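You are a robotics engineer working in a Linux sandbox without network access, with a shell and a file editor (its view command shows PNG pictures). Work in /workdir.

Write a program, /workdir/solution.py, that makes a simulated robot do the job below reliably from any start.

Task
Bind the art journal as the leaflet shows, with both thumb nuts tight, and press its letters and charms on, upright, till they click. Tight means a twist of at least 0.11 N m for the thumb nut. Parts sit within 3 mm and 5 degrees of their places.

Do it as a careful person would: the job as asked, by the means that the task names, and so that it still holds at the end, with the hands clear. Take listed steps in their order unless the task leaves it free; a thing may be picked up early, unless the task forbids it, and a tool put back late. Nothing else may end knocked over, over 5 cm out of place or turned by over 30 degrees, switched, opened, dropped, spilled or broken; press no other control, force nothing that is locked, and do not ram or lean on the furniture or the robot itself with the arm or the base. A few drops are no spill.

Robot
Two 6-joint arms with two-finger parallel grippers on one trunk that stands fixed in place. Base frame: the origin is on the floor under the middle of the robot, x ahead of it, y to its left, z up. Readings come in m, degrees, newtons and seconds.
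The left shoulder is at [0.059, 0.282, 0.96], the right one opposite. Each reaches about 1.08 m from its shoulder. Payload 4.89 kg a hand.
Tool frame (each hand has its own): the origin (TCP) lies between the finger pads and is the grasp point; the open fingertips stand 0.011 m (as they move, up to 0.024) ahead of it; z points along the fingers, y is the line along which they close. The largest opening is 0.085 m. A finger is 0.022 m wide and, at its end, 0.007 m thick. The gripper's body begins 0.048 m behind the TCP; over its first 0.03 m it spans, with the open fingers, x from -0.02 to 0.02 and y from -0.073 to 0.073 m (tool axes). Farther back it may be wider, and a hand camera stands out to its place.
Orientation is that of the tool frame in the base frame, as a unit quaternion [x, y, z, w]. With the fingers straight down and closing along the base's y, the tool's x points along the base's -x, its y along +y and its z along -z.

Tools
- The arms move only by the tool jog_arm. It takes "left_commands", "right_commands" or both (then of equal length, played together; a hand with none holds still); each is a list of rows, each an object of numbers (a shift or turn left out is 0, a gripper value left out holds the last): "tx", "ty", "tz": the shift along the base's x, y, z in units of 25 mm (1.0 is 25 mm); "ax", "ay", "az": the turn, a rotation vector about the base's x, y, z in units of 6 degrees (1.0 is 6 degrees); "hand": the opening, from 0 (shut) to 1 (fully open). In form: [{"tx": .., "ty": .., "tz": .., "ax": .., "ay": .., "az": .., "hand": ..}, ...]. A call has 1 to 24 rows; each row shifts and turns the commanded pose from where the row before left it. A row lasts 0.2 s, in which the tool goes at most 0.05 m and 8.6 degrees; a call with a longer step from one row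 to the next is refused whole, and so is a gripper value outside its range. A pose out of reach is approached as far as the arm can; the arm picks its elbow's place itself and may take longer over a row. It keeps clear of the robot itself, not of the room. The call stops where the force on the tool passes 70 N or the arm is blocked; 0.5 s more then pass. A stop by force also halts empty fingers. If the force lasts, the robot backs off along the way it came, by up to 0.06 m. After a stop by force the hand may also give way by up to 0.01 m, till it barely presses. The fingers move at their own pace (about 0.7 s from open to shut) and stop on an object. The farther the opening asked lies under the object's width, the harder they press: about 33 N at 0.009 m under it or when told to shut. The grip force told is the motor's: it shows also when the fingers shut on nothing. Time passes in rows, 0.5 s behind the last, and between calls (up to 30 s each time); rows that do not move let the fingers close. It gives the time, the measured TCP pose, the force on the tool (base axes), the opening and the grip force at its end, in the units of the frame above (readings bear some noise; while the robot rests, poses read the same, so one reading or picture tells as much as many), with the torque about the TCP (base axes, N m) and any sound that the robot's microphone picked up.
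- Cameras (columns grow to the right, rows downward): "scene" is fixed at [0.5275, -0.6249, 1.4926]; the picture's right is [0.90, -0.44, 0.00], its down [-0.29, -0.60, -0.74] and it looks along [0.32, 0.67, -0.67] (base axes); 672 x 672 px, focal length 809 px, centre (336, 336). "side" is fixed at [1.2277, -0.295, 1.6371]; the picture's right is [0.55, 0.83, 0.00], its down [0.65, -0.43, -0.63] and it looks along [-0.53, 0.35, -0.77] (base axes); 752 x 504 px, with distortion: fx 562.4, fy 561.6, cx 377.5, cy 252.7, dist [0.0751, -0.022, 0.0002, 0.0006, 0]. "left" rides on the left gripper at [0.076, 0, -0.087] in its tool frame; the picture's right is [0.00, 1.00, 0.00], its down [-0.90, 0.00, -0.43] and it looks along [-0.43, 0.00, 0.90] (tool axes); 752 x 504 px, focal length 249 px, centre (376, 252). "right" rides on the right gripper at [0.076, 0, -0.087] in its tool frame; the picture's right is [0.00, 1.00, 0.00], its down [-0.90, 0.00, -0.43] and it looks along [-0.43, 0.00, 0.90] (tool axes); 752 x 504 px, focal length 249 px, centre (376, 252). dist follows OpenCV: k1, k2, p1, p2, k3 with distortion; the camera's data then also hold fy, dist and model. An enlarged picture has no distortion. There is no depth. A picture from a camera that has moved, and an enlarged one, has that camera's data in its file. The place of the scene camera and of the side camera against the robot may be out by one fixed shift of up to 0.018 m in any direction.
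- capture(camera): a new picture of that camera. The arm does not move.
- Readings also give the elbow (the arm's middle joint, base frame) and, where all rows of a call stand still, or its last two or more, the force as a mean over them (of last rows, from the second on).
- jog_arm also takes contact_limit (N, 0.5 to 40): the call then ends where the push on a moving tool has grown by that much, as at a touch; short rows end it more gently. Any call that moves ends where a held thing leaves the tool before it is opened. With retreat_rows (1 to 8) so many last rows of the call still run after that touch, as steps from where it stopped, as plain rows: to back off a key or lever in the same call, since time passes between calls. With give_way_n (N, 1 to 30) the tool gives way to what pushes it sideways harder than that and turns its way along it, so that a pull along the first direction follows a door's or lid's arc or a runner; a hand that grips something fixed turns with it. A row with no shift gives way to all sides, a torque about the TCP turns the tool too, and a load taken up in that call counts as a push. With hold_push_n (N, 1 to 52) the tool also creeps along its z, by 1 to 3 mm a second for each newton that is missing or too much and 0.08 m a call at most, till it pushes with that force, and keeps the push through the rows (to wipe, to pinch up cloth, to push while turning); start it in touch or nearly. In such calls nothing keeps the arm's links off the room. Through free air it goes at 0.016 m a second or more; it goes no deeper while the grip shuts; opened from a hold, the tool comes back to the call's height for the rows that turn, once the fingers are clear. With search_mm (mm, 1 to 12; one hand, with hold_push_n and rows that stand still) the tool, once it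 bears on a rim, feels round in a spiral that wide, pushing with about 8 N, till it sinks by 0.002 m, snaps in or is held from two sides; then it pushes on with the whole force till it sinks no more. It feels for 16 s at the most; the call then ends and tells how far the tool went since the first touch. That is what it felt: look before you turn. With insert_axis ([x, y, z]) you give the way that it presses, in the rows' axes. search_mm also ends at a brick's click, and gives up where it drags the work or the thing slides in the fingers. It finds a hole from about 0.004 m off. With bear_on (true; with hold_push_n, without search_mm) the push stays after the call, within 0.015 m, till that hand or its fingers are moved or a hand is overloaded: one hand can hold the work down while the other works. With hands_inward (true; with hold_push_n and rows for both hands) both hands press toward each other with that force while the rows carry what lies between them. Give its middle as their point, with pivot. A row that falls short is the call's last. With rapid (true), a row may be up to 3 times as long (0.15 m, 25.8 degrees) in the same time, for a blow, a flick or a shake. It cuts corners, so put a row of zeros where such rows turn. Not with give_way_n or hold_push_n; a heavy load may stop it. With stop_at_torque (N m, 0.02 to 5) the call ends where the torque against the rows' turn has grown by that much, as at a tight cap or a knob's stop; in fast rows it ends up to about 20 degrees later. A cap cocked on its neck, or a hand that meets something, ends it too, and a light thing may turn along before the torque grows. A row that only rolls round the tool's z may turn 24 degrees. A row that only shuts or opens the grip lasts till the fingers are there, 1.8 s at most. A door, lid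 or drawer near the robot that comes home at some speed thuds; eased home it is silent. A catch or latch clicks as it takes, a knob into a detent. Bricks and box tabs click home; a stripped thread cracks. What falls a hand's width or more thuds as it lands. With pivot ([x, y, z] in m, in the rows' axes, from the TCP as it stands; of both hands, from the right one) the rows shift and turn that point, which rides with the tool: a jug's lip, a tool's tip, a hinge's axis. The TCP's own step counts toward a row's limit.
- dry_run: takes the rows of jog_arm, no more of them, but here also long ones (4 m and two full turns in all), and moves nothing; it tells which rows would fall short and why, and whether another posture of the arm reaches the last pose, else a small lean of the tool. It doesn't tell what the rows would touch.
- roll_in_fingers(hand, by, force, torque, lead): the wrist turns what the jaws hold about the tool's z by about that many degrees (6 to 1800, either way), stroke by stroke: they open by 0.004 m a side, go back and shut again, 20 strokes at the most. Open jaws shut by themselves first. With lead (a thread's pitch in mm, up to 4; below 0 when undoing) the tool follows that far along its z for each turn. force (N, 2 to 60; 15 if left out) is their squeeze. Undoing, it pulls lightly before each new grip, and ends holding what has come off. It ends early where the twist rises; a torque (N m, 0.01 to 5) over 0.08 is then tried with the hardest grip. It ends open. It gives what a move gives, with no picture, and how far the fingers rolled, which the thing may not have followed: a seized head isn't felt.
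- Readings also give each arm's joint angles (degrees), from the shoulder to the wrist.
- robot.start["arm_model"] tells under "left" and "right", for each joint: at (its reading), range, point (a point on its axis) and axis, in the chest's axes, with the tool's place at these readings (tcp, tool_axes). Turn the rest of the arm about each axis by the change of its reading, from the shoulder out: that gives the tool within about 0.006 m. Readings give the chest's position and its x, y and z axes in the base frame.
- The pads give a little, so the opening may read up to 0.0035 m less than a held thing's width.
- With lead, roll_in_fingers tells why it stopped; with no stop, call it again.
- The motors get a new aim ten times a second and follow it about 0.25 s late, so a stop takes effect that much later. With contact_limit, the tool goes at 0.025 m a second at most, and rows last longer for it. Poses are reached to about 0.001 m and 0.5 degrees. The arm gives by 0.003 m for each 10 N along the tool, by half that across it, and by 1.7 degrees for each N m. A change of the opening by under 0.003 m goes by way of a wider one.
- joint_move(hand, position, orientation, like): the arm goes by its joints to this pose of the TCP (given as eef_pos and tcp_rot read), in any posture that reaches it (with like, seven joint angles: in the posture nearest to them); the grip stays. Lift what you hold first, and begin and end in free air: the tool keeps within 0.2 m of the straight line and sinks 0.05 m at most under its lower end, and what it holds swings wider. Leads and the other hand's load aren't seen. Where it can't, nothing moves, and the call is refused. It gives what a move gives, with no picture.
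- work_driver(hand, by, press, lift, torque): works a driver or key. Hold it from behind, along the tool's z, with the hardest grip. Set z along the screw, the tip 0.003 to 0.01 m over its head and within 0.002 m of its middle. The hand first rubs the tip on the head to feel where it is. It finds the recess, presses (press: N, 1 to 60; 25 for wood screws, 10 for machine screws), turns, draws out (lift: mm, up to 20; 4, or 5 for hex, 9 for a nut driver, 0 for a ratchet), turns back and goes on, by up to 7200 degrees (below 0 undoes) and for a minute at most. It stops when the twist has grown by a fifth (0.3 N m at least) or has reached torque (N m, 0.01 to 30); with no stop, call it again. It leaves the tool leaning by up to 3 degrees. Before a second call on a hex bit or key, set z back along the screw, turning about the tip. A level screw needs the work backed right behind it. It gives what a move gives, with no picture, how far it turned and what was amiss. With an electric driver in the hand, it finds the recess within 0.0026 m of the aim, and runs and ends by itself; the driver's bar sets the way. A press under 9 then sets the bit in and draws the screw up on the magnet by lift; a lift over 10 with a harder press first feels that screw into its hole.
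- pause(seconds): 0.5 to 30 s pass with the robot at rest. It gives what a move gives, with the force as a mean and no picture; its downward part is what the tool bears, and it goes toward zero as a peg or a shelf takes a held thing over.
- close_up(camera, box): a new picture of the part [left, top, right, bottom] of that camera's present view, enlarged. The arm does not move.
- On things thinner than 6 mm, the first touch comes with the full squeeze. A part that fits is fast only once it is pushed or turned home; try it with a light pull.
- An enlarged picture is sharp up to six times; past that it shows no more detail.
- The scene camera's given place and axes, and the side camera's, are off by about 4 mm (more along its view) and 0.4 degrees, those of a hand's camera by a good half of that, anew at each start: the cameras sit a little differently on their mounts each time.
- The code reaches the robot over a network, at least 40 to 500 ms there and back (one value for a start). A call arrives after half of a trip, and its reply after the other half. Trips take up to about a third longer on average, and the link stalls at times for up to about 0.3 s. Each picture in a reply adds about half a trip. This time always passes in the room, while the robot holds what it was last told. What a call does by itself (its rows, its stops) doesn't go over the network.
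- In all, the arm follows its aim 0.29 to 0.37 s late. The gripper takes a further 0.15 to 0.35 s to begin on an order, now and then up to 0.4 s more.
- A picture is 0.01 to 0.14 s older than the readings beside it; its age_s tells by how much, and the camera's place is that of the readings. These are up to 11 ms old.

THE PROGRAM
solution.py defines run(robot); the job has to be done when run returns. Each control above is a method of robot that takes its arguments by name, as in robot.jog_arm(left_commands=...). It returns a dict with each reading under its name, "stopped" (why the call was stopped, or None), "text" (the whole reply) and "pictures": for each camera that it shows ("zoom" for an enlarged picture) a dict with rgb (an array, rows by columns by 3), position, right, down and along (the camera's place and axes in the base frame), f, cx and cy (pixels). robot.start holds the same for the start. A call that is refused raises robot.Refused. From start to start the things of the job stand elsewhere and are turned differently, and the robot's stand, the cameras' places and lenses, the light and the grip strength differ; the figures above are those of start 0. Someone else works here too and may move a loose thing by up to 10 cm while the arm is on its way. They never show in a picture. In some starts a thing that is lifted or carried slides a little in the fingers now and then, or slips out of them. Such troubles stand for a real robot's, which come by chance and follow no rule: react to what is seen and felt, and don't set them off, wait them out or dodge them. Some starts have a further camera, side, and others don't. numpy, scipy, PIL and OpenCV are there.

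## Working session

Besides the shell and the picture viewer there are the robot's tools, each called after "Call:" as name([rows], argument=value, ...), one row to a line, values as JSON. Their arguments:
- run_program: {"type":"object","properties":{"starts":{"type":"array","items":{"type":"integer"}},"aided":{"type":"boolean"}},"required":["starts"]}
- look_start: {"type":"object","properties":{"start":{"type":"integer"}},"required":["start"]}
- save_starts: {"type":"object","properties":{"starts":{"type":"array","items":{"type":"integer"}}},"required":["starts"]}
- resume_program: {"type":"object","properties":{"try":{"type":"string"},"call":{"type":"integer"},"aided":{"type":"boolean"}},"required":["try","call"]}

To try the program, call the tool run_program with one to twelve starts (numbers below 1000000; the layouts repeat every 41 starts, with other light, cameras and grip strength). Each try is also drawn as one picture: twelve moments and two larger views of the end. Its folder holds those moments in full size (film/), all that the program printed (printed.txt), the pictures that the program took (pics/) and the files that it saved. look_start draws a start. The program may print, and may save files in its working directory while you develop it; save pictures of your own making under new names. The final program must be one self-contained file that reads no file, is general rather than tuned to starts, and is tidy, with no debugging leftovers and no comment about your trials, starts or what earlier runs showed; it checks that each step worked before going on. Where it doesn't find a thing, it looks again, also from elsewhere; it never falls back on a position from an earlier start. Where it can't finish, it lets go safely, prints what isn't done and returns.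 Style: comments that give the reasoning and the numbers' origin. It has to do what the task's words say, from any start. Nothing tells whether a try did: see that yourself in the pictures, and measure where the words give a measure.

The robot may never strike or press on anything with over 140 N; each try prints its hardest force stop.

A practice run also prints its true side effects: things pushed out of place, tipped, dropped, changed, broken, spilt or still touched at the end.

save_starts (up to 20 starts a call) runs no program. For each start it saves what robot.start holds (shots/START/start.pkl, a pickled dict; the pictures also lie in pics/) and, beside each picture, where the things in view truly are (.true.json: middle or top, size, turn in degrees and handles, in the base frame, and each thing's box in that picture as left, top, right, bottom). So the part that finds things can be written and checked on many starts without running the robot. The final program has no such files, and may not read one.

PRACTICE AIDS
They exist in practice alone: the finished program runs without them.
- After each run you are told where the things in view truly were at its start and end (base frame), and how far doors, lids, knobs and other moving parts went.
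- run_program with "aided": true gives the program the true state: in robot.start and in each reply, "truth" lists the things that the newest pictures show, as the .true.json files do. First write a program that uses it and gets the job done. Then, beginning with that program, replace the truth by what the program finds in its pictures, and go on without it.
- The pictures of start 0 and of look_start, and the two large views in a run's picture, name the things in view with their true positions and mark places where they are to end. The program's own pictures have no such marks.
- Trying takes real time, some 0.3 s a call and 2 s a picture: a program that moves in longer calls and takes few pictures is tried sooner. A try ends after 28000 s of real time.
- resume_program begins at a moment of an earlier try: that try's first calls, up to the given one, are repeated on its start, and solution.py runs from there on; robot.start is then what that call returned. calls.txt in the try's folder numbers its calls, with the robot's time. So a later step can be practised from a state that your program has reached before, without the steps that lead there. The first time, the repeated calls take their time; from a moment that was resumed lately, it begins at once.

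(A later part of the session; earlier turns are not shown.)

```bash
cd /workdir; ls; wc -l src/*.py tools/*.py
```

```text
__pycache__
exp
geo.pkl
pics
runs
shots
sol.py
solution.py
src
start0
tools
view
xlib.py
  167 src/10_core.py
  167 src/20_arm.py
   76 src/30_calib.py
  223 src/35_shapes.py
   99 src/40_bench.py
  124 src/50_motion.py
   43 tools/ba.py
   53 tools/ba2.py
   51 tools/ba3.py
    7 tools/build.py
   35 tools/dbg.py
   16 tools/mont.py
   12 tools/mv.py
    8 tools/truth.py
 1081 total
```

```bash
cd /workdir; cat src/10_core.py src/20_arm.py
```

```text
import functools
import itertools
import math

import cv2
import numpy as np
from scipy.optimize import least_squares
from scipy.sparse import coo_matrix
from scipy.sparse.csgraph import connected_components
from scipy.spatial.transform import Rotation

MM = 0.001
EX, EY, EZ = np.eye(3)


class Trouble(Exception):
    """A step has failed in a way that trying it again will not mend."""


# ======================================================================
# Geometry
# ======================================================================

def unit(v):
    v = np.asarray(v, float)
    return v / np.maximum(np.linalg.norm(v, axis=-1, keepdims=True), 1e-12)


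def turn(axis, degrees):
    """The rotation matrix for a turn about an axis."""
    return cv2.Rodrigues(unit(axis) * math.radians(degrees))[0]


def rotvec(matrix):
    return Rotation.from_matrix(matrix).as_rotvec()


def angle_between(a, b):
    return math.degrees(math.acos(np.clip(unit(a) @ unit(b), -1, 1)))


def wrapped(degrees, period=360):
    return (degrees + period / 2) % period - period / 2


def least_turn(a, b):
    """The smallest rotation that takes the direction a to b."""
    return turn(np.cross(a, b), angle_between(a, b))


class Pose:
    """A rigid frame: its origin p and the matrix R of its axes."""

    def __init__(self, p=(0, 0, 0), R=np.eye(3)):
        self.p, self.R = np.array(p, float), np.array(R, float)

    def __matmul__(self, other):
        return Pose(self(other.p), self.R @ other.R)

    def __call__(self, points):
        return np.asarray(points, float) @ self.R.T + self.p

    def local(self, points):
        return (np.asarray(points, float) - self.p) @ self.R

    def inverse(self):
        return Pose(-self.p @ self.R, self.R.T)

    def shifted(self, by):
        return Pose(self.p + by, self.R)

    def nudged(self, step):
        """Shifted by step[:3] and turned by step[3:], in its own axes."""
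        return self @ Pose(step[:3], cv2.Rodrigues(np.array(step[3:], float))[0])

    def offset_from(self, other):
        """The step with which other.nudged gives this pose."""
        return np.r_[other.local(self.p), rotvec(other.R.T @ self.R)]

    @property
    def tilt(self):
        return angle_between(self.R[:, 2], EZ)

    @property
    def yaw(self):
        level = least_turn(self.R[:, 2], EZ) @ self.R
        return math.degrees(math.atan2(level[1, 0], level[0, 0]))


# Fingers straight down, closing along y, the camera on the robot's side.
DOWN = np.diag([-1.0, 1.0, -1.0])


def hand_axes(yaw=0.0, pitch=0.0):
    """Tool axes: the fingers raised forward by pitch, then turned by yaw."""
    return turn(EZ, yaw) @ turn(EY, -pitch) @ DOWN


def lean_and_yaw(axes):
    """Splits tool axes into a turn about the vertical and a lean after it."""
    lean = least_turn(-EZ, axes[:, 2])
    return rotvec(lean), Pose(R=lean.T @ axes @ DOWN).yaw


# ======================================================================
# Pictures
# ======================================================================

# The hand camera as the robot's description gives it: its place and axes in
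# the tool frame, and its picture.
CAMERA = Pose([0.076, 0, -0.087], turn(EY, -25.45) @ turn(EZ, 90))
PICTURE_SIZE = np.array([752, 504])
FOCAL_LENGTH = 249.0


class View:
    """A picture and the pose of the camera that took it."""

    def __init__(self, picture, pose=None):
        self.rgb = np.ascontiguousarray(picture["rgb"])
        self.f = picture["f"]
        # The given centre counts from the picture's edge, indices count from
        # the first pixel's middle.
        self.centre = np.array([picture["cx"], picture["cy"]]) - 0.5
        axes = np.array([picture[k] for k in ("right", "down", "along")]).T
        self.stated = Pose(picture["position"], Rotation.from_matrix(axes).as_matrix())
        self.pose = pose or self.stated
        self.tool = None
        self.opening = None

    def project(self, points):
        local = self.pose.local(points)
        return local[..., :2] / np.maximum(local[..., 2:], 1e-3) * self.f + self.centre

    def rays(self, pixels):
        flat = (np.asarray(pixels, float) - self.centre) / self.f
        flat = np.concatenate([flat, np.ones(flat.shape[:-1] + (1,))], axis=-1)
        return unit(flat @ self.pose.R.T)

    def on_level(self, pixels, z):
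        """Where the pixels' rays meet the height z."""
        rays = self.rays(pixels)
        return self.pose.p + rays * (z - self.pose.p[2]) / rays[..., 2:]

    def holds(self, pixels, margin=1):
        size = np.array(self.rgb.shape[1::-1])
        return np.all((pixels >= margin) & (pixels <= size - 1 - margin), axis=-1)


def sample(image, pixels):
    """The image's values at fractional pixels, in any array shape."""
    flat = np.asarray(pixels, np.float32).reshape(-1, 2)
    count = len(flat)
    # remap takes maps of at most 32767 a side, so fold the list into rows.
    width = min(max(count, 1), 1024)
    flat = np.resize(flat, (-(-max(count, 1) // width), width, 2))
    values = cv2.remap(image, flat, None, cv2.INTER_LINEAR, borderMode=cv2.BORDER_REPLICATE)
    return values.reshape((-1,) + image.shape[2:])[:count].reshape(
        np.shape(pixels)[:-1] + image.shape[2:])


def meeting_point(origins, rays):
    """The point nearest to some rays, and how far the worst one misses it."""
    across = np.eye(3) - rays[:, :, None] * rays[:, None, :]
    point = np.linalg.lstsq(across.sum(0), np.einsum("nij,nj->i", across, origins), rcond=None)[0]
    miss = np.einsum("nij,nj->ni", across, point - origins)
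    return point, np.linalg.norm(miss, axis=1).max()
# ======================================================================
# The arms
# ======================================================================

FULL_OPENING = 0.085
ROW_SHIFT, ROW_TURN = 0.025, 6.0     # the units of jog_arm's rows
MOST_ROWS = 24


def fingertip(opening):
    """How far the fingertips stand ahead of the TCP. They swing on 57 mm
    links; the numbers fit the stated 11 mm (open) and 24 mm (shut)."""
    return math.sqrt(0.05715 ** 2 - (opening / 2 - 0.0049) ** 2) - 0.0328


class Arm:
    """One arm with its gripper and camera."""

    def __init__(self, crew, name):
        self.crew, self.robot, self.name = crew, crew.robot, name
        self.side = 1 if name == "left" else -1
        model = self.robot.start["arm_model"][name]
        joints = np.array(model["point"]) + self.robot.start["chest position"]
        across = unit(model["axis"][1])

        def length(a, b):
            return np.linalg.norm(np.cross(joints[a] - joints[b], across))

        self.shoulder = joints[0]
        self.upper, self.fore = length(1, 3), length(3, 4)
        self.link = np.linalg.norm((joints[6] - joints[5])[:2])
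        self.inset = abs((joints[5] - joints[0]) @ across)
        self.hand = self.link + np.linalg.norm(np.array(model["tcp"]) - model["point"][6])
        self.limits = np.array(model["range"])
        # The camera's mount is known to some millimetres until calibrated.
        self.mount = CAMERA
        self.stated_mounts = []

    # ---- readings ----------------------------------------------------

    def reading(self, key):
        return self.crew.readings[f"{self.name}_{key}"]

    @property
    def pose(self):
        return Pose(self.reading("eef_pos"), Rotation.from_quat(self.reading("tcp_rot")).as_matrix())

    @property
    def opening(self):
        return self.reading("gripper_width")

    # ---- reach -------------------------------------------------------

    def slack(self, tool):
        """How much farther (m) the arm could stretch at this pose; below
        zero if the pose is out of reach in the elbow-up posture."""
        wrist = tool.p - self.hand * tool.R[:, 2] - self.shoulder
        distance = math.hypot(wrist[0], wrist[1])
        if distance < 2 * self.inset:
            return -1.0
        heading = math.atan2(wrist[1], wrist[0]) + self.side * math.asin(self.inset / distance)
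        ahead = np.array([math.cos(heading), math.sin(heading), 0])
        forward, downward = tool.R[:, 2] @ ahead, -tool.R[2, 2]
        if math.hypot(forward, downward) < 0.4:
            return -1.0     # near the wrist's singularity
        pitch = math.atan2(forward, downward)
        out = wrist @ ahead - self.link * math.cos(pitch)
        up = wrist[2] - self.link * math.sin(pitch)
        span = math.hypot(out, up)
        slack = self.upper + self.fore - span
        if slack <= 0:
            return slack
        elbow = math.acos((span ** 2 - self.upper ** 2 - self.fore ** 2) / (2 * self.upper * self.fore))
        shoulder = math.atan2(out, up) - math.atan2(
            self.fore * math.sin(elbow), self.upper + self.fore * math.cos(elbow))
        link = ahead * math.cos(pitch) + EZ * math.sin(pitch)
        roll = math.atan2(link @ tool.R[:, 1], -link @ tool.R[:, 0])
        angles = np.degrees([shoulder, elbow, shoulder + elbow + pitch, roll])
        limits = self.limits[[1, 3, 4, 6]]
        if np.any(angles < limits[:, 0] + 5) or np.any(angles > limits[:, 1] - 5):
            return -1.0
        return slack

    def unwound(self, tool):
        """The pose's lean and yaw, the yaw counted as the wrist can roll."""
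        lean, yaw = lean_and_yaw(tool.R)
        wrist = tool.p - self.hand * tool.R[:, 2] - self.shoulder
        heading = math.degrees(math.atan2(wrist[1], wrist[0]) + self.side * math.asin(
            min(1.0, self.inset / math.hypot(wrist[0], wrist[1]))))
        return lean, heading + wrapped(yaw - heading)

    # ---- moving ------------------------------------------------------

    def jog(self, rows, **options):
        """Plays rows; tells whether they ran to their end."""
        for first in range(0, len(rows), MOST_ROWS):
            chunk = {f"{self.name}_commands": rows[first:first + MOST_ROWS]}
            if self.crew.note(self.robot.jog_arm(**chunk, **options))["stopped"]:
                return False
        return True

    def rows_through(self, poses, step, turn_step=8.0):
        """Rows for straight lines through the poses."""
        rows, last = [], self.pose
        for goal in poses:
            (lean0, yaw0), (lean1, yaw1) = self.unwound(last), self.unwound(goal)
            swing = math.hypot(yaw1 - yaw0, math.degrees(np.linalg.norm(lean1 - lean0)))
            count = max(1, math.ceil(max(np.linalg.norm(goal.p - last.p) / step, 1.05 * swing / turn_step)))
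            shift, axes = (goal.p - last.p) / count / ROW_SHIFT, last.R
            for part in np.arange(1, count + 1) / count:
                lean = cv2.Rodrigues(lean0 + part * (lean1 - lean0))[0]
                then = lean @ hand_axes(yaw0 + part * (yaw1 - yaw0))
                spin = np.degrees(rotvec(then @ axes.T)) / ROW_TURN
                rows.append(dict(zip(("tx", "ty", "tz", "ax", "ay", "az"), np.r_[shift, spin].tolist())))
                axes = then
            last = goal
        return rows

    def move(self, *poses, step=0.04, opening=None, limit=None, rest=0):
        """Moves through the poses; with limit (N), only until a touch. Tells
        whether it got there. Giving way at 30 N spares the work if anything
        is in the way, and such calls land truer than plain ones."""
        goal, here = poses[-1], self.pose
        # The arm's aim moves in whole millimetres.
        goal = Pose(here.p + np.round((goal.p - here.p) / MM) * MM, goal.R)
        rows = self.rows_through(poses[:-1] + (goal,), step) + [{} for _ in range(rest)]
        if opening is not None:
            rows[0]["hand"] = opening / FULL_OPENING
        options = {"give_way_n": 30}
        if limit:
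            options["contact_limit"] = limit
        return self.jog(rows, **options)

    def grip(self, opening):
        self.jog([{"hand": opening / FULL_OPENING}, {}])

    # ---- seeing ------------------------------------------------------

    def look(self, at, zoom):
        """An enlarged picture around the point."""
        local = (self.pose @ self.mount).local(at)
        half = PICTURE_SIZE / 2 / zoom
        middle = local[:2] / max(local[2], 0.01) * FOCAL_LENGTH + PICTURE_SIZE / 2
        middle = np.clip(middle, half, PICTURE_SIZE - half)
        box = np.round(np.r_[middle - half, middle + half]).astype(int).tolist()
        view = View(self.robot.close_up(camera=self.name, box=box)["pictures"]["zoom"])
        # The tool's position reads truer than the camera's, and the camera's
        # axes finer than the tool's, so each gives its better half.
        self.stated_mounts.append(self.pose.R.T @ view.stated.R)
        stated = Rotation.from_matrix(self.stated_mounts).mean().as_matrix()
        view.tool = Pose(self.pose.p, view.stated.R @ stated.T)
        view.pose = view.tool @ self.mount
        view.opening = self.opening
        return view


class Crew:
    """Both arms, and the newest readings."""

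    def __init__(self, robot):
        self.robot, self.readings = robot, robot.start
        self.sounds = []
        self.left, self.right = Arm(self, "left"), Arm(self, "right")

    def note(self, reply):
        self.readings = reply
        return reply
```

```bash
cd /workdir; cat src/30_calib.py src/35_shapes.py
```

```text
# ======================================================================
# Calibrating a hand camera
# ======================================================================

def feature_tracks(views):
    """Features found again in three or more views. Gives, for each sighting,
    its view's number, its ray in camera axes and its feature's number."""
    sift = cv2.SIFT_create(2500, contrastThreshold=0.02, enable_precise_upscale=True)
    owner, rays, marks = [], [], []
    for number, view in enumerate(views):
        points, found = sift.detectAndCompute(cv2.cvtColor(view.rgb, cv2.COLOR_RGB2GRAY), None)
        marks.append(found if len(points) > 2 else np.zeros((0, 128), np.float32))
        owner += [number] * len(marks[-1])
        rays += [view.rays(point.pt) for point in points[:len(marks[-1])]]
    owner, rays = np.array(owner, int), np.reshape(rays, (-1, 3))
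    first = np.searchsorted(owner, np.arange(len(views)))
    origins = np.array([view.pose.p for view in views])[owner]
    links = []
    for a, b in itertools.combinations(np.unique(owner), 2):
        for best, second in cv2.BFMatcher().knnMatch(marks[a], marks[b], k=2):
            if best.distance < 0.8 * second.distance:
                i, j = first[a] + best.queryIdx, first[b] + best.trainIdx
                # Even with the mount as stated, true rays pass within some mm.
                if abs(unit(np.cross(rays[i], rays[j])) @ (origins[i] - origins[j])) < 7 * MM:
                    links.append((i, j))
    graph = coo_matrix((np.ones(len(links)), np.reshape(links, (-1, 2)).T), shape=(len(owner),) * 2)
    group = connected_components(graph, directed=False)[1]
    kept = []
    for label in np.flatnonzero(np.bincount(group) >= 3):
        members = np.flatnonzero(group == label)
        point, miss = meeting_point(origins[members], rays[members])
        # Nearer than 0.14 m is the gripper itself.
        if (len(set(owner[members])) == len(members) and miss < 7 * MM
                and np.linalg.norm(point - origins[members], axis=1).min() > 0.14):
            kept += [(member, label) for member in members]
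    members, labels = np.reshape(kept, (-1, 2)).astype(int).T
    axes = np.array([view.pose.R for view in views])[owner[members]]
    return (owner[members], np.einsum("nji,nj->ni", axes, rays[members]),
            np.unique(labels, return_inverse=True)[1])


def calibrate(arm, views):
    """Finds the camera's true mount: the one for which the rays to the same
    features, seen from differently turned poses, meet. Tells whether the
    pictures were enough for it."""
    owner, rays, feature = feature_tracks(views)
    if len(owner) < 150:
        return False
    # The mount is stated to be off by some 2 mm and a quarter of a degree,
    # and each view's position reading by 0.15 mm.
    spread = np.r_[[3 * MM] * 3, [math.radians(0.3)] * 3, [0.15 * MM] * 3 * len(views)]
    weight = np.ones(len(owner))

    def misses(step):
        """How far (mm) each ray passes its feature's best point."""
        poses = [view.tool @ arm.mount.nudged(step[:6]) for view in views]
        origins = (np.array([pose.p for pose in poses]) + step[6:].reshape(-1, 3))[owner]
        along = np.einsum("nij,nj->ni", np.array([pose.R for pose in poses])[owner], rays)
        across = np.eye(3) - along[:, :, None] * along[:, None, :]
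        normal, right = np.zeros((feature.max() + 1, 3, 3)), np.zeros((feature.max() + 1, 3, 1))
        np.add.at(normal, feature, across * weight[:, None, None])
        np.add.at(right, feature, across @ origins[:, :, None] * weight[:, None, None])
        return (across @ (np.linalg.solve(normal, right)[feature] - origins[:, :, None]))[..., 0] / MM

    step = np.zeros(len(spread))
    for scale in (2.0, 1.0, 0.5, 0.3, 0.2, 0.15, 0.15):
        weight = 1 / (1 + (misses(step) ** 2).sum(1) / scale ** 2)
        step = least_squares(
            lambda s: np.r_[(misses(s) * np.sqrt(weight)[:, None]).ravel() / 0.2, s / spread],
            step, x_scale=spread, max_nfev=3).x
    if np.median(np.linalg.norm(misses(step), axis=1)) > 0.4:
        return False
    arm.mount = arm.mount.nudged(step[:6])
    for view in views:
        view.pose = view.tool @ arm.mount
    return True
# ======================================================================
# Solids: what hides things and what the hand must keep clear of
# ======================================================================

class Box:
    def __init__(self, pose, size, name=""):
        self.pose, self.half, self.name = pose, np.asarray(size, float) / 2, name

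    def distance(self, points):
        over = np.abs(self.pose.local(points)) - self.half
        return np.linalg.norm(np.maximum(over, 0), axis=-1) + np.minimum(over.max(-1), 0)

    def hides(self, eye, points, short=0.7 * MM):
        """Whether the line of sight meets the box before it nears the point."""
        start = self.pose.local(eye)
        way = self.pose.local(points) - start
        way = np.where(np.abs(way) < 1e-9, 1e-9, way)
        half = self.half - 0.2 * MM
        a, b = (-half - start) / way, (half - start) / way
        enter, leave = np.minimum(a, b).max(-1), np.maximum(a, b).min(-1)
        return (enter < leave) & (leave > 0) & (enter < 1 - short / np.linalg.norm(way, axis=-1))


@functools.lru_cache(maxsize=None)
def hand_spheres(opening_mm):
    """The hand as spheres (x, y, z, radius) in the tool frame, measured in
    pictures that the other hand took of it."""
    half, tip = opening_mm / 2, fingertip(opening_mm * MM) / MM
    bend = 0.8 * (1 - opening_mm / 85)
    knuckle = (30.6 + 31.5 * math.cos(bend) + 3.8 * math.sin(bend),
               -83 + 31.5 * math.sin(bend) - 3.8 * math.cos(bend))
    joint = (half + 25.6, tip - 50)
    links = [  # from (y, z), to (y, z), half width in x, radius
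        ((half + 3.5, tip - 3.5), (half + 3.5, tip - 35), 11, 3.5),      # pad
        ((half + 0.5, tip - 0.5), (half + 6.5, tip - 0.5), 11, 0.5),     # its end
        ((half + 9.5, tip - 10), (half + 9.5, tip - 38), 9, 4),          # its back
        ((half + 8, tip - 44), joint, 13.5, 6),
        ((half + 8, tip - 44), (12.7, -77), 19.5, 6),
        (joint, knuckle, 13.5, 7)]
    spheres = []
    for start, end, width, radius in links:
        gap = max(1.3 * radius, 3)
        for y, z in np.linspace(start, end, math.ceil(math.dist(start, end) / gap) + 1):
            for x in np.linspace(radius - width, width - radius, math.ceil(2 * (width - radius) / gap) + 1):
                spheres += [(x, y, z, radius), (x, -y, z, radius)]
    spheres += [(0, y, -68, 20) for y in (-18, 0, 18)]                   # palm
    spheres += [(0, 0, z, 43) for z in range(-112, -300, -25)]           # body, wrist
    spheres += [(-47, 0, -97, 22), (-47, 0, -120, 22)]                   # connector
    spheres += [(86, 0, -99, 22), (58, 0, -113, 12)]                     # camera
    return np.array(spheres) * MM


def clearance(spheres, poses, solids):
    """The least gap between the spheres, taken at each pose, and the solids."""
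    centres = np.array([pose(spheres[:, :3]) for pose in poses])
    gaps = np.full(len(poses), 1.0)
    for solid in solids:
        gaps = np.minimum(gaps, (solid.distance(centres) - spheres[:, 3]).min(-1))
    return gaps


def behind_hand(view, points, tool=None, opening=None):
    """Whether a hand (by default the one that took the view) hides the points."""
    tool = tool or view.tool
    spheres = hand_spheres(round((view.opening if opening is None else opening) / MM))
    centres = tool(spheres[:, :3]) - view.pose.p
    keep = np.linalg.norm(centres, axis=1) > spheres[:, 3] + 25 * MM
    centres, radii = centres[keep], spheres[keep, 3] + 0.7 * MM
    way = points - view.pose.p
    far = np.linalg.norm(way, axis=-1, keepdims=True)
    along = way / far @ centres.T
    return np.any(((centres ** 2).sum(1) - along ** 2 < radii ** 2) & (along > 0) & (along < far), axis=-1)


def in_sight(view, points, solids=()):
    seen = view.holds(view.project(points), 3) & ~behind_hand(view, points)
    for solid in solids:
        seen &= ~solid.hides(view.pose.p, points)
    return seen


# ======================================================================
# Fitting a known shape to the edges in pictures
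# ======================================================================

def rectangle(x, y):
    return np.array([(x, y), (-x, y), (-x, -y), (x, -y)]) / 2


def ellipse(x, y, count=40):
    angles = np.arange(count) * 2 * math.pi / count
    return np.c_[x * np.cos(angles), y * np.sin(angles)] / 2


class Edges:
    """Points on a shape's edges. Each has its edge's direction, the normals
    of the two faces that meet there, and whether the edge shows as a crease
    or only as the outline. All lengths are given in mm."""

    def __init__(self):
        self.table = np.zeros((0, 13))

    def line(self, start, end, face_a, face_b, crease, spacing):
        start, end = np.array(start, float), np.array(end, float)
        count = max(1, round(np.linalg.norm(end - start) / spacing))
        rows = [np.r_[(start + part * (end - start)) * MM, unit(end - start), face_a, face_b, crease]
                for part in (np.arange(count) + 0.5) / count]
        self.table = np.vstack([self.table, rows])

    def prism(self, outline, low, high, spacing, creases=True):
        corners = len(outline)
        sides = [np.append(unit((outline[(k + 1) % corners] - outline[k])[::-1] * (1, -1)), 0)
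                 for k in range(corners)]
        for k, side in enumerate(sides):
            a, b = outline[k], outline[(k + 1) % corners]
            self.line((*a, high), (*b, high), EZ, side, creases, spacing)
            self.line((*a, low), (*b, low), -EZ, side, creases, spacing)
            self.line((*a, low), (*a, high), sides[k - 1], side, creases and corners == 4, spacing)
        return self

    def rim(self, outline, z, face=EZ, spacing=np.inf):
        """A closed line that is drawn on, or cut into, a face."""
        for a, b in zip(outline, np.roll(outline, -1, axis=0)):
            self.line((*a, z), (*b, z), face, face, True, spacing)
        return self

    def facing(self, eye):
        """The points and directions that show from an eye in the shape's frame."""
        sight = unit(eye - self.table[:, :3])
        a, b = ((sight * self.table[:, k:k + 3]).sum(1) for k in (6, 9))
        shows = ((a > 0) != (b > 0)) | ((np.minimum(a, b) > 0.2) & (self.table[:, 12] > 0))
        return self.table[shows, :3], self.table[shows, 3:6]


def edge_evidence(view, points, directions, reach):
    """Looks across each projected edge, as far as reach (m), for the sharpest
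    change of colour. Gives the pixels, the normals, pixels per metre, how far
    off (m) the change lies and how plain it is, from 0 to 1."""
    if not hasattr(view, "smooth"):
        view.smooth = cv2.GaussianBlur(view.rgb.astype(np.float32), (0, 0), 0.7)
    pixels = view.project(points)
    tangent = unit(view.project(points + directions * 0.1 * MM) - pixels)
    normal = tangent[:, ::-1] * (1, -1)
    scale = view.f / view.pose.local(points)[:, 2]
    span = max(2.0, reach * np.median(scale))
    stride = max(0.5, span / 14)
    steps = np.arange(-math.ceil(span / stride) - 2, math.ceil(span / stride) + 3) * stride
    line = pixels[:, None] + normal[:, None] * steps[:, None]
    ahead, behind = (sample(view.smooth, line + side * tangent[:, None] * max(1.0, stride)) for side in (1, -1))
    profile = (ahead + behind) / 2
    # Contrast counts relative to the brightness, and a change along the edge
    # tells of some other line that merely crosses this one.
    level = 40 + profile.mean((1, 2))[:, None]
    across = np.linalg.norm(profile[:, 2:] - profile[:, :-2], axis=2) / level / min(1.0, 2 * stride)
    sideways = np.linalg.norm(ahead - behind, axis=2)[:, 1:-1] / level
    strength = np.maximum(across - 0.5 * sideways, 0)
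    inner = strength[:, 1:-1]
    peaks = (inner >= strength[:, :-2]) & (inner >= strength[:, 2:])
    best = np.argmax(np.sqrt(inner) * peaks * np.exp(-0.7 * (steps[2:-2] / span) ** 2), axis=1)
    row = np.arange(len(points))
    before, peak, after = (across[row, best + k] for k in range(3))
    shift = np.clip(0.5 * (after - before) / np.maximum(2 * peak - before - after, 1e-6), -1, 1)
    plain = np.clip((inner[row, best] - 0.025) / 0.075, 0, 1) * peaks[row, best]
    return pixels, normal, scale, (steps[2:-2][best] + shift * stride) / scale, plain


class Fit:
    """A shape's pose, the share of its visible edges that the pictures bear
    out, how many edge points showed, and the pose's standard errors."""

    def __init__(self, pose, support=0.0, count=0, errors=np.ones(6)):
        self.pose, self.support, self.count, self.errors = pose, support, count, errors


def fit_edges(edges, pose, views, reaches=(3, 2, 1.2, 0.7), leeway=None, hidden=None):
    """Moves the shape till its edges lie on those in the views. Leeway says
    how far (mm and degrees, in the shape's axes) it may be from the given
    pose; hidden(view, points) tells which points other things cover."""
    start = pose
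    leeway = np.array((10, 10, 10, 20, 20, 20) if leeway is None else leeway, float)
    leeway = np.r_[leeway[:3] * MM, np.radians(leeway[3:])]
    for reach in np.array(reaches) * MM:
        slopes, offsets, plain, grain = [], [], [], []
        for view in views:
            local, directions = edges.facing(pose.local(view.pose.p))
            seen = in_sight(view, pose(local))
            if hidden:
                seen &= ~hidden(view, pose(local))
            if seen.sum() < 5:
                continue
            local, points = local[seen], pose(local[seen])
            pixels, normal, scale, offset, clear = edge_evidence(view, points, directions[seen] @ pose.R.T, reach)
            # The way, in the shape's axes, in which a point moves across its edge.
            slant = -((pixels - view.centre) / view.f * normal).sum(1)
            way = np.c_[normal, slant] @ view.pose.R.T @ pose.R
            slopes.append(np.c_[way, np.cross(local, way)])
            offsets.append(offset)
            plain.append(clear)
            grain.append(1 / scale)
        if not slopes:
            return Fit(pose)
        slopes, offsets, plain, grain = map(np.concatenate, (slopes, offsets, plain, grain))
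        drift, step = pose.offset_from(start), np.zeros(6)
        # Neighbouring points share their errors, so each counts for little.
        noise = 0.3 * MM + grain
        for width in reach * np.array([0.7, 0.5, 0.35, 0.25]):
            weight = plain / (1 + ((offsets - slopes @ step) / np.maximum(width, 0.5 * grain)) ** 2) ** 2 / noise ** 2
            normal_matrix = slopes.T @ (slopes * weight[:, None]) + np.diag(leeway ** -2)
            step = np.linalg.solve(normal_matrix, slopes.T @ (weight * offsets) - drift / leeway ** 2)
        pose = pose.nudged(step)
    near = np.abs(offsets - slopes @ step) < 0.2 * MM + 0.7 * grain
    return Fit(pose, float(np.mean(plain * near)), len(plain), np.sqrt(np.diag(np.linalg.inv(normal_matrix))))


def plan_view(view, frame, x_range, y_range, pixel):
    """The picture redrawn on the frame's x-y plane (rows along x, columns
    along y), and the point that each new pixel shows."""
    xs, ys = (np.arange(low, high, pixel) for low, high in (x_range, y_range))
    points = frame(np.stack([*np.meshgrid(xs, ys, indexing="ij"), np.zeros((len(xs), len(ys)))], axis=-1))
    pixels = view.project(points)
    image = sample(view.rgb, pixels)
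    image[~view.holds(pixels)] = 0
    return image, points
```

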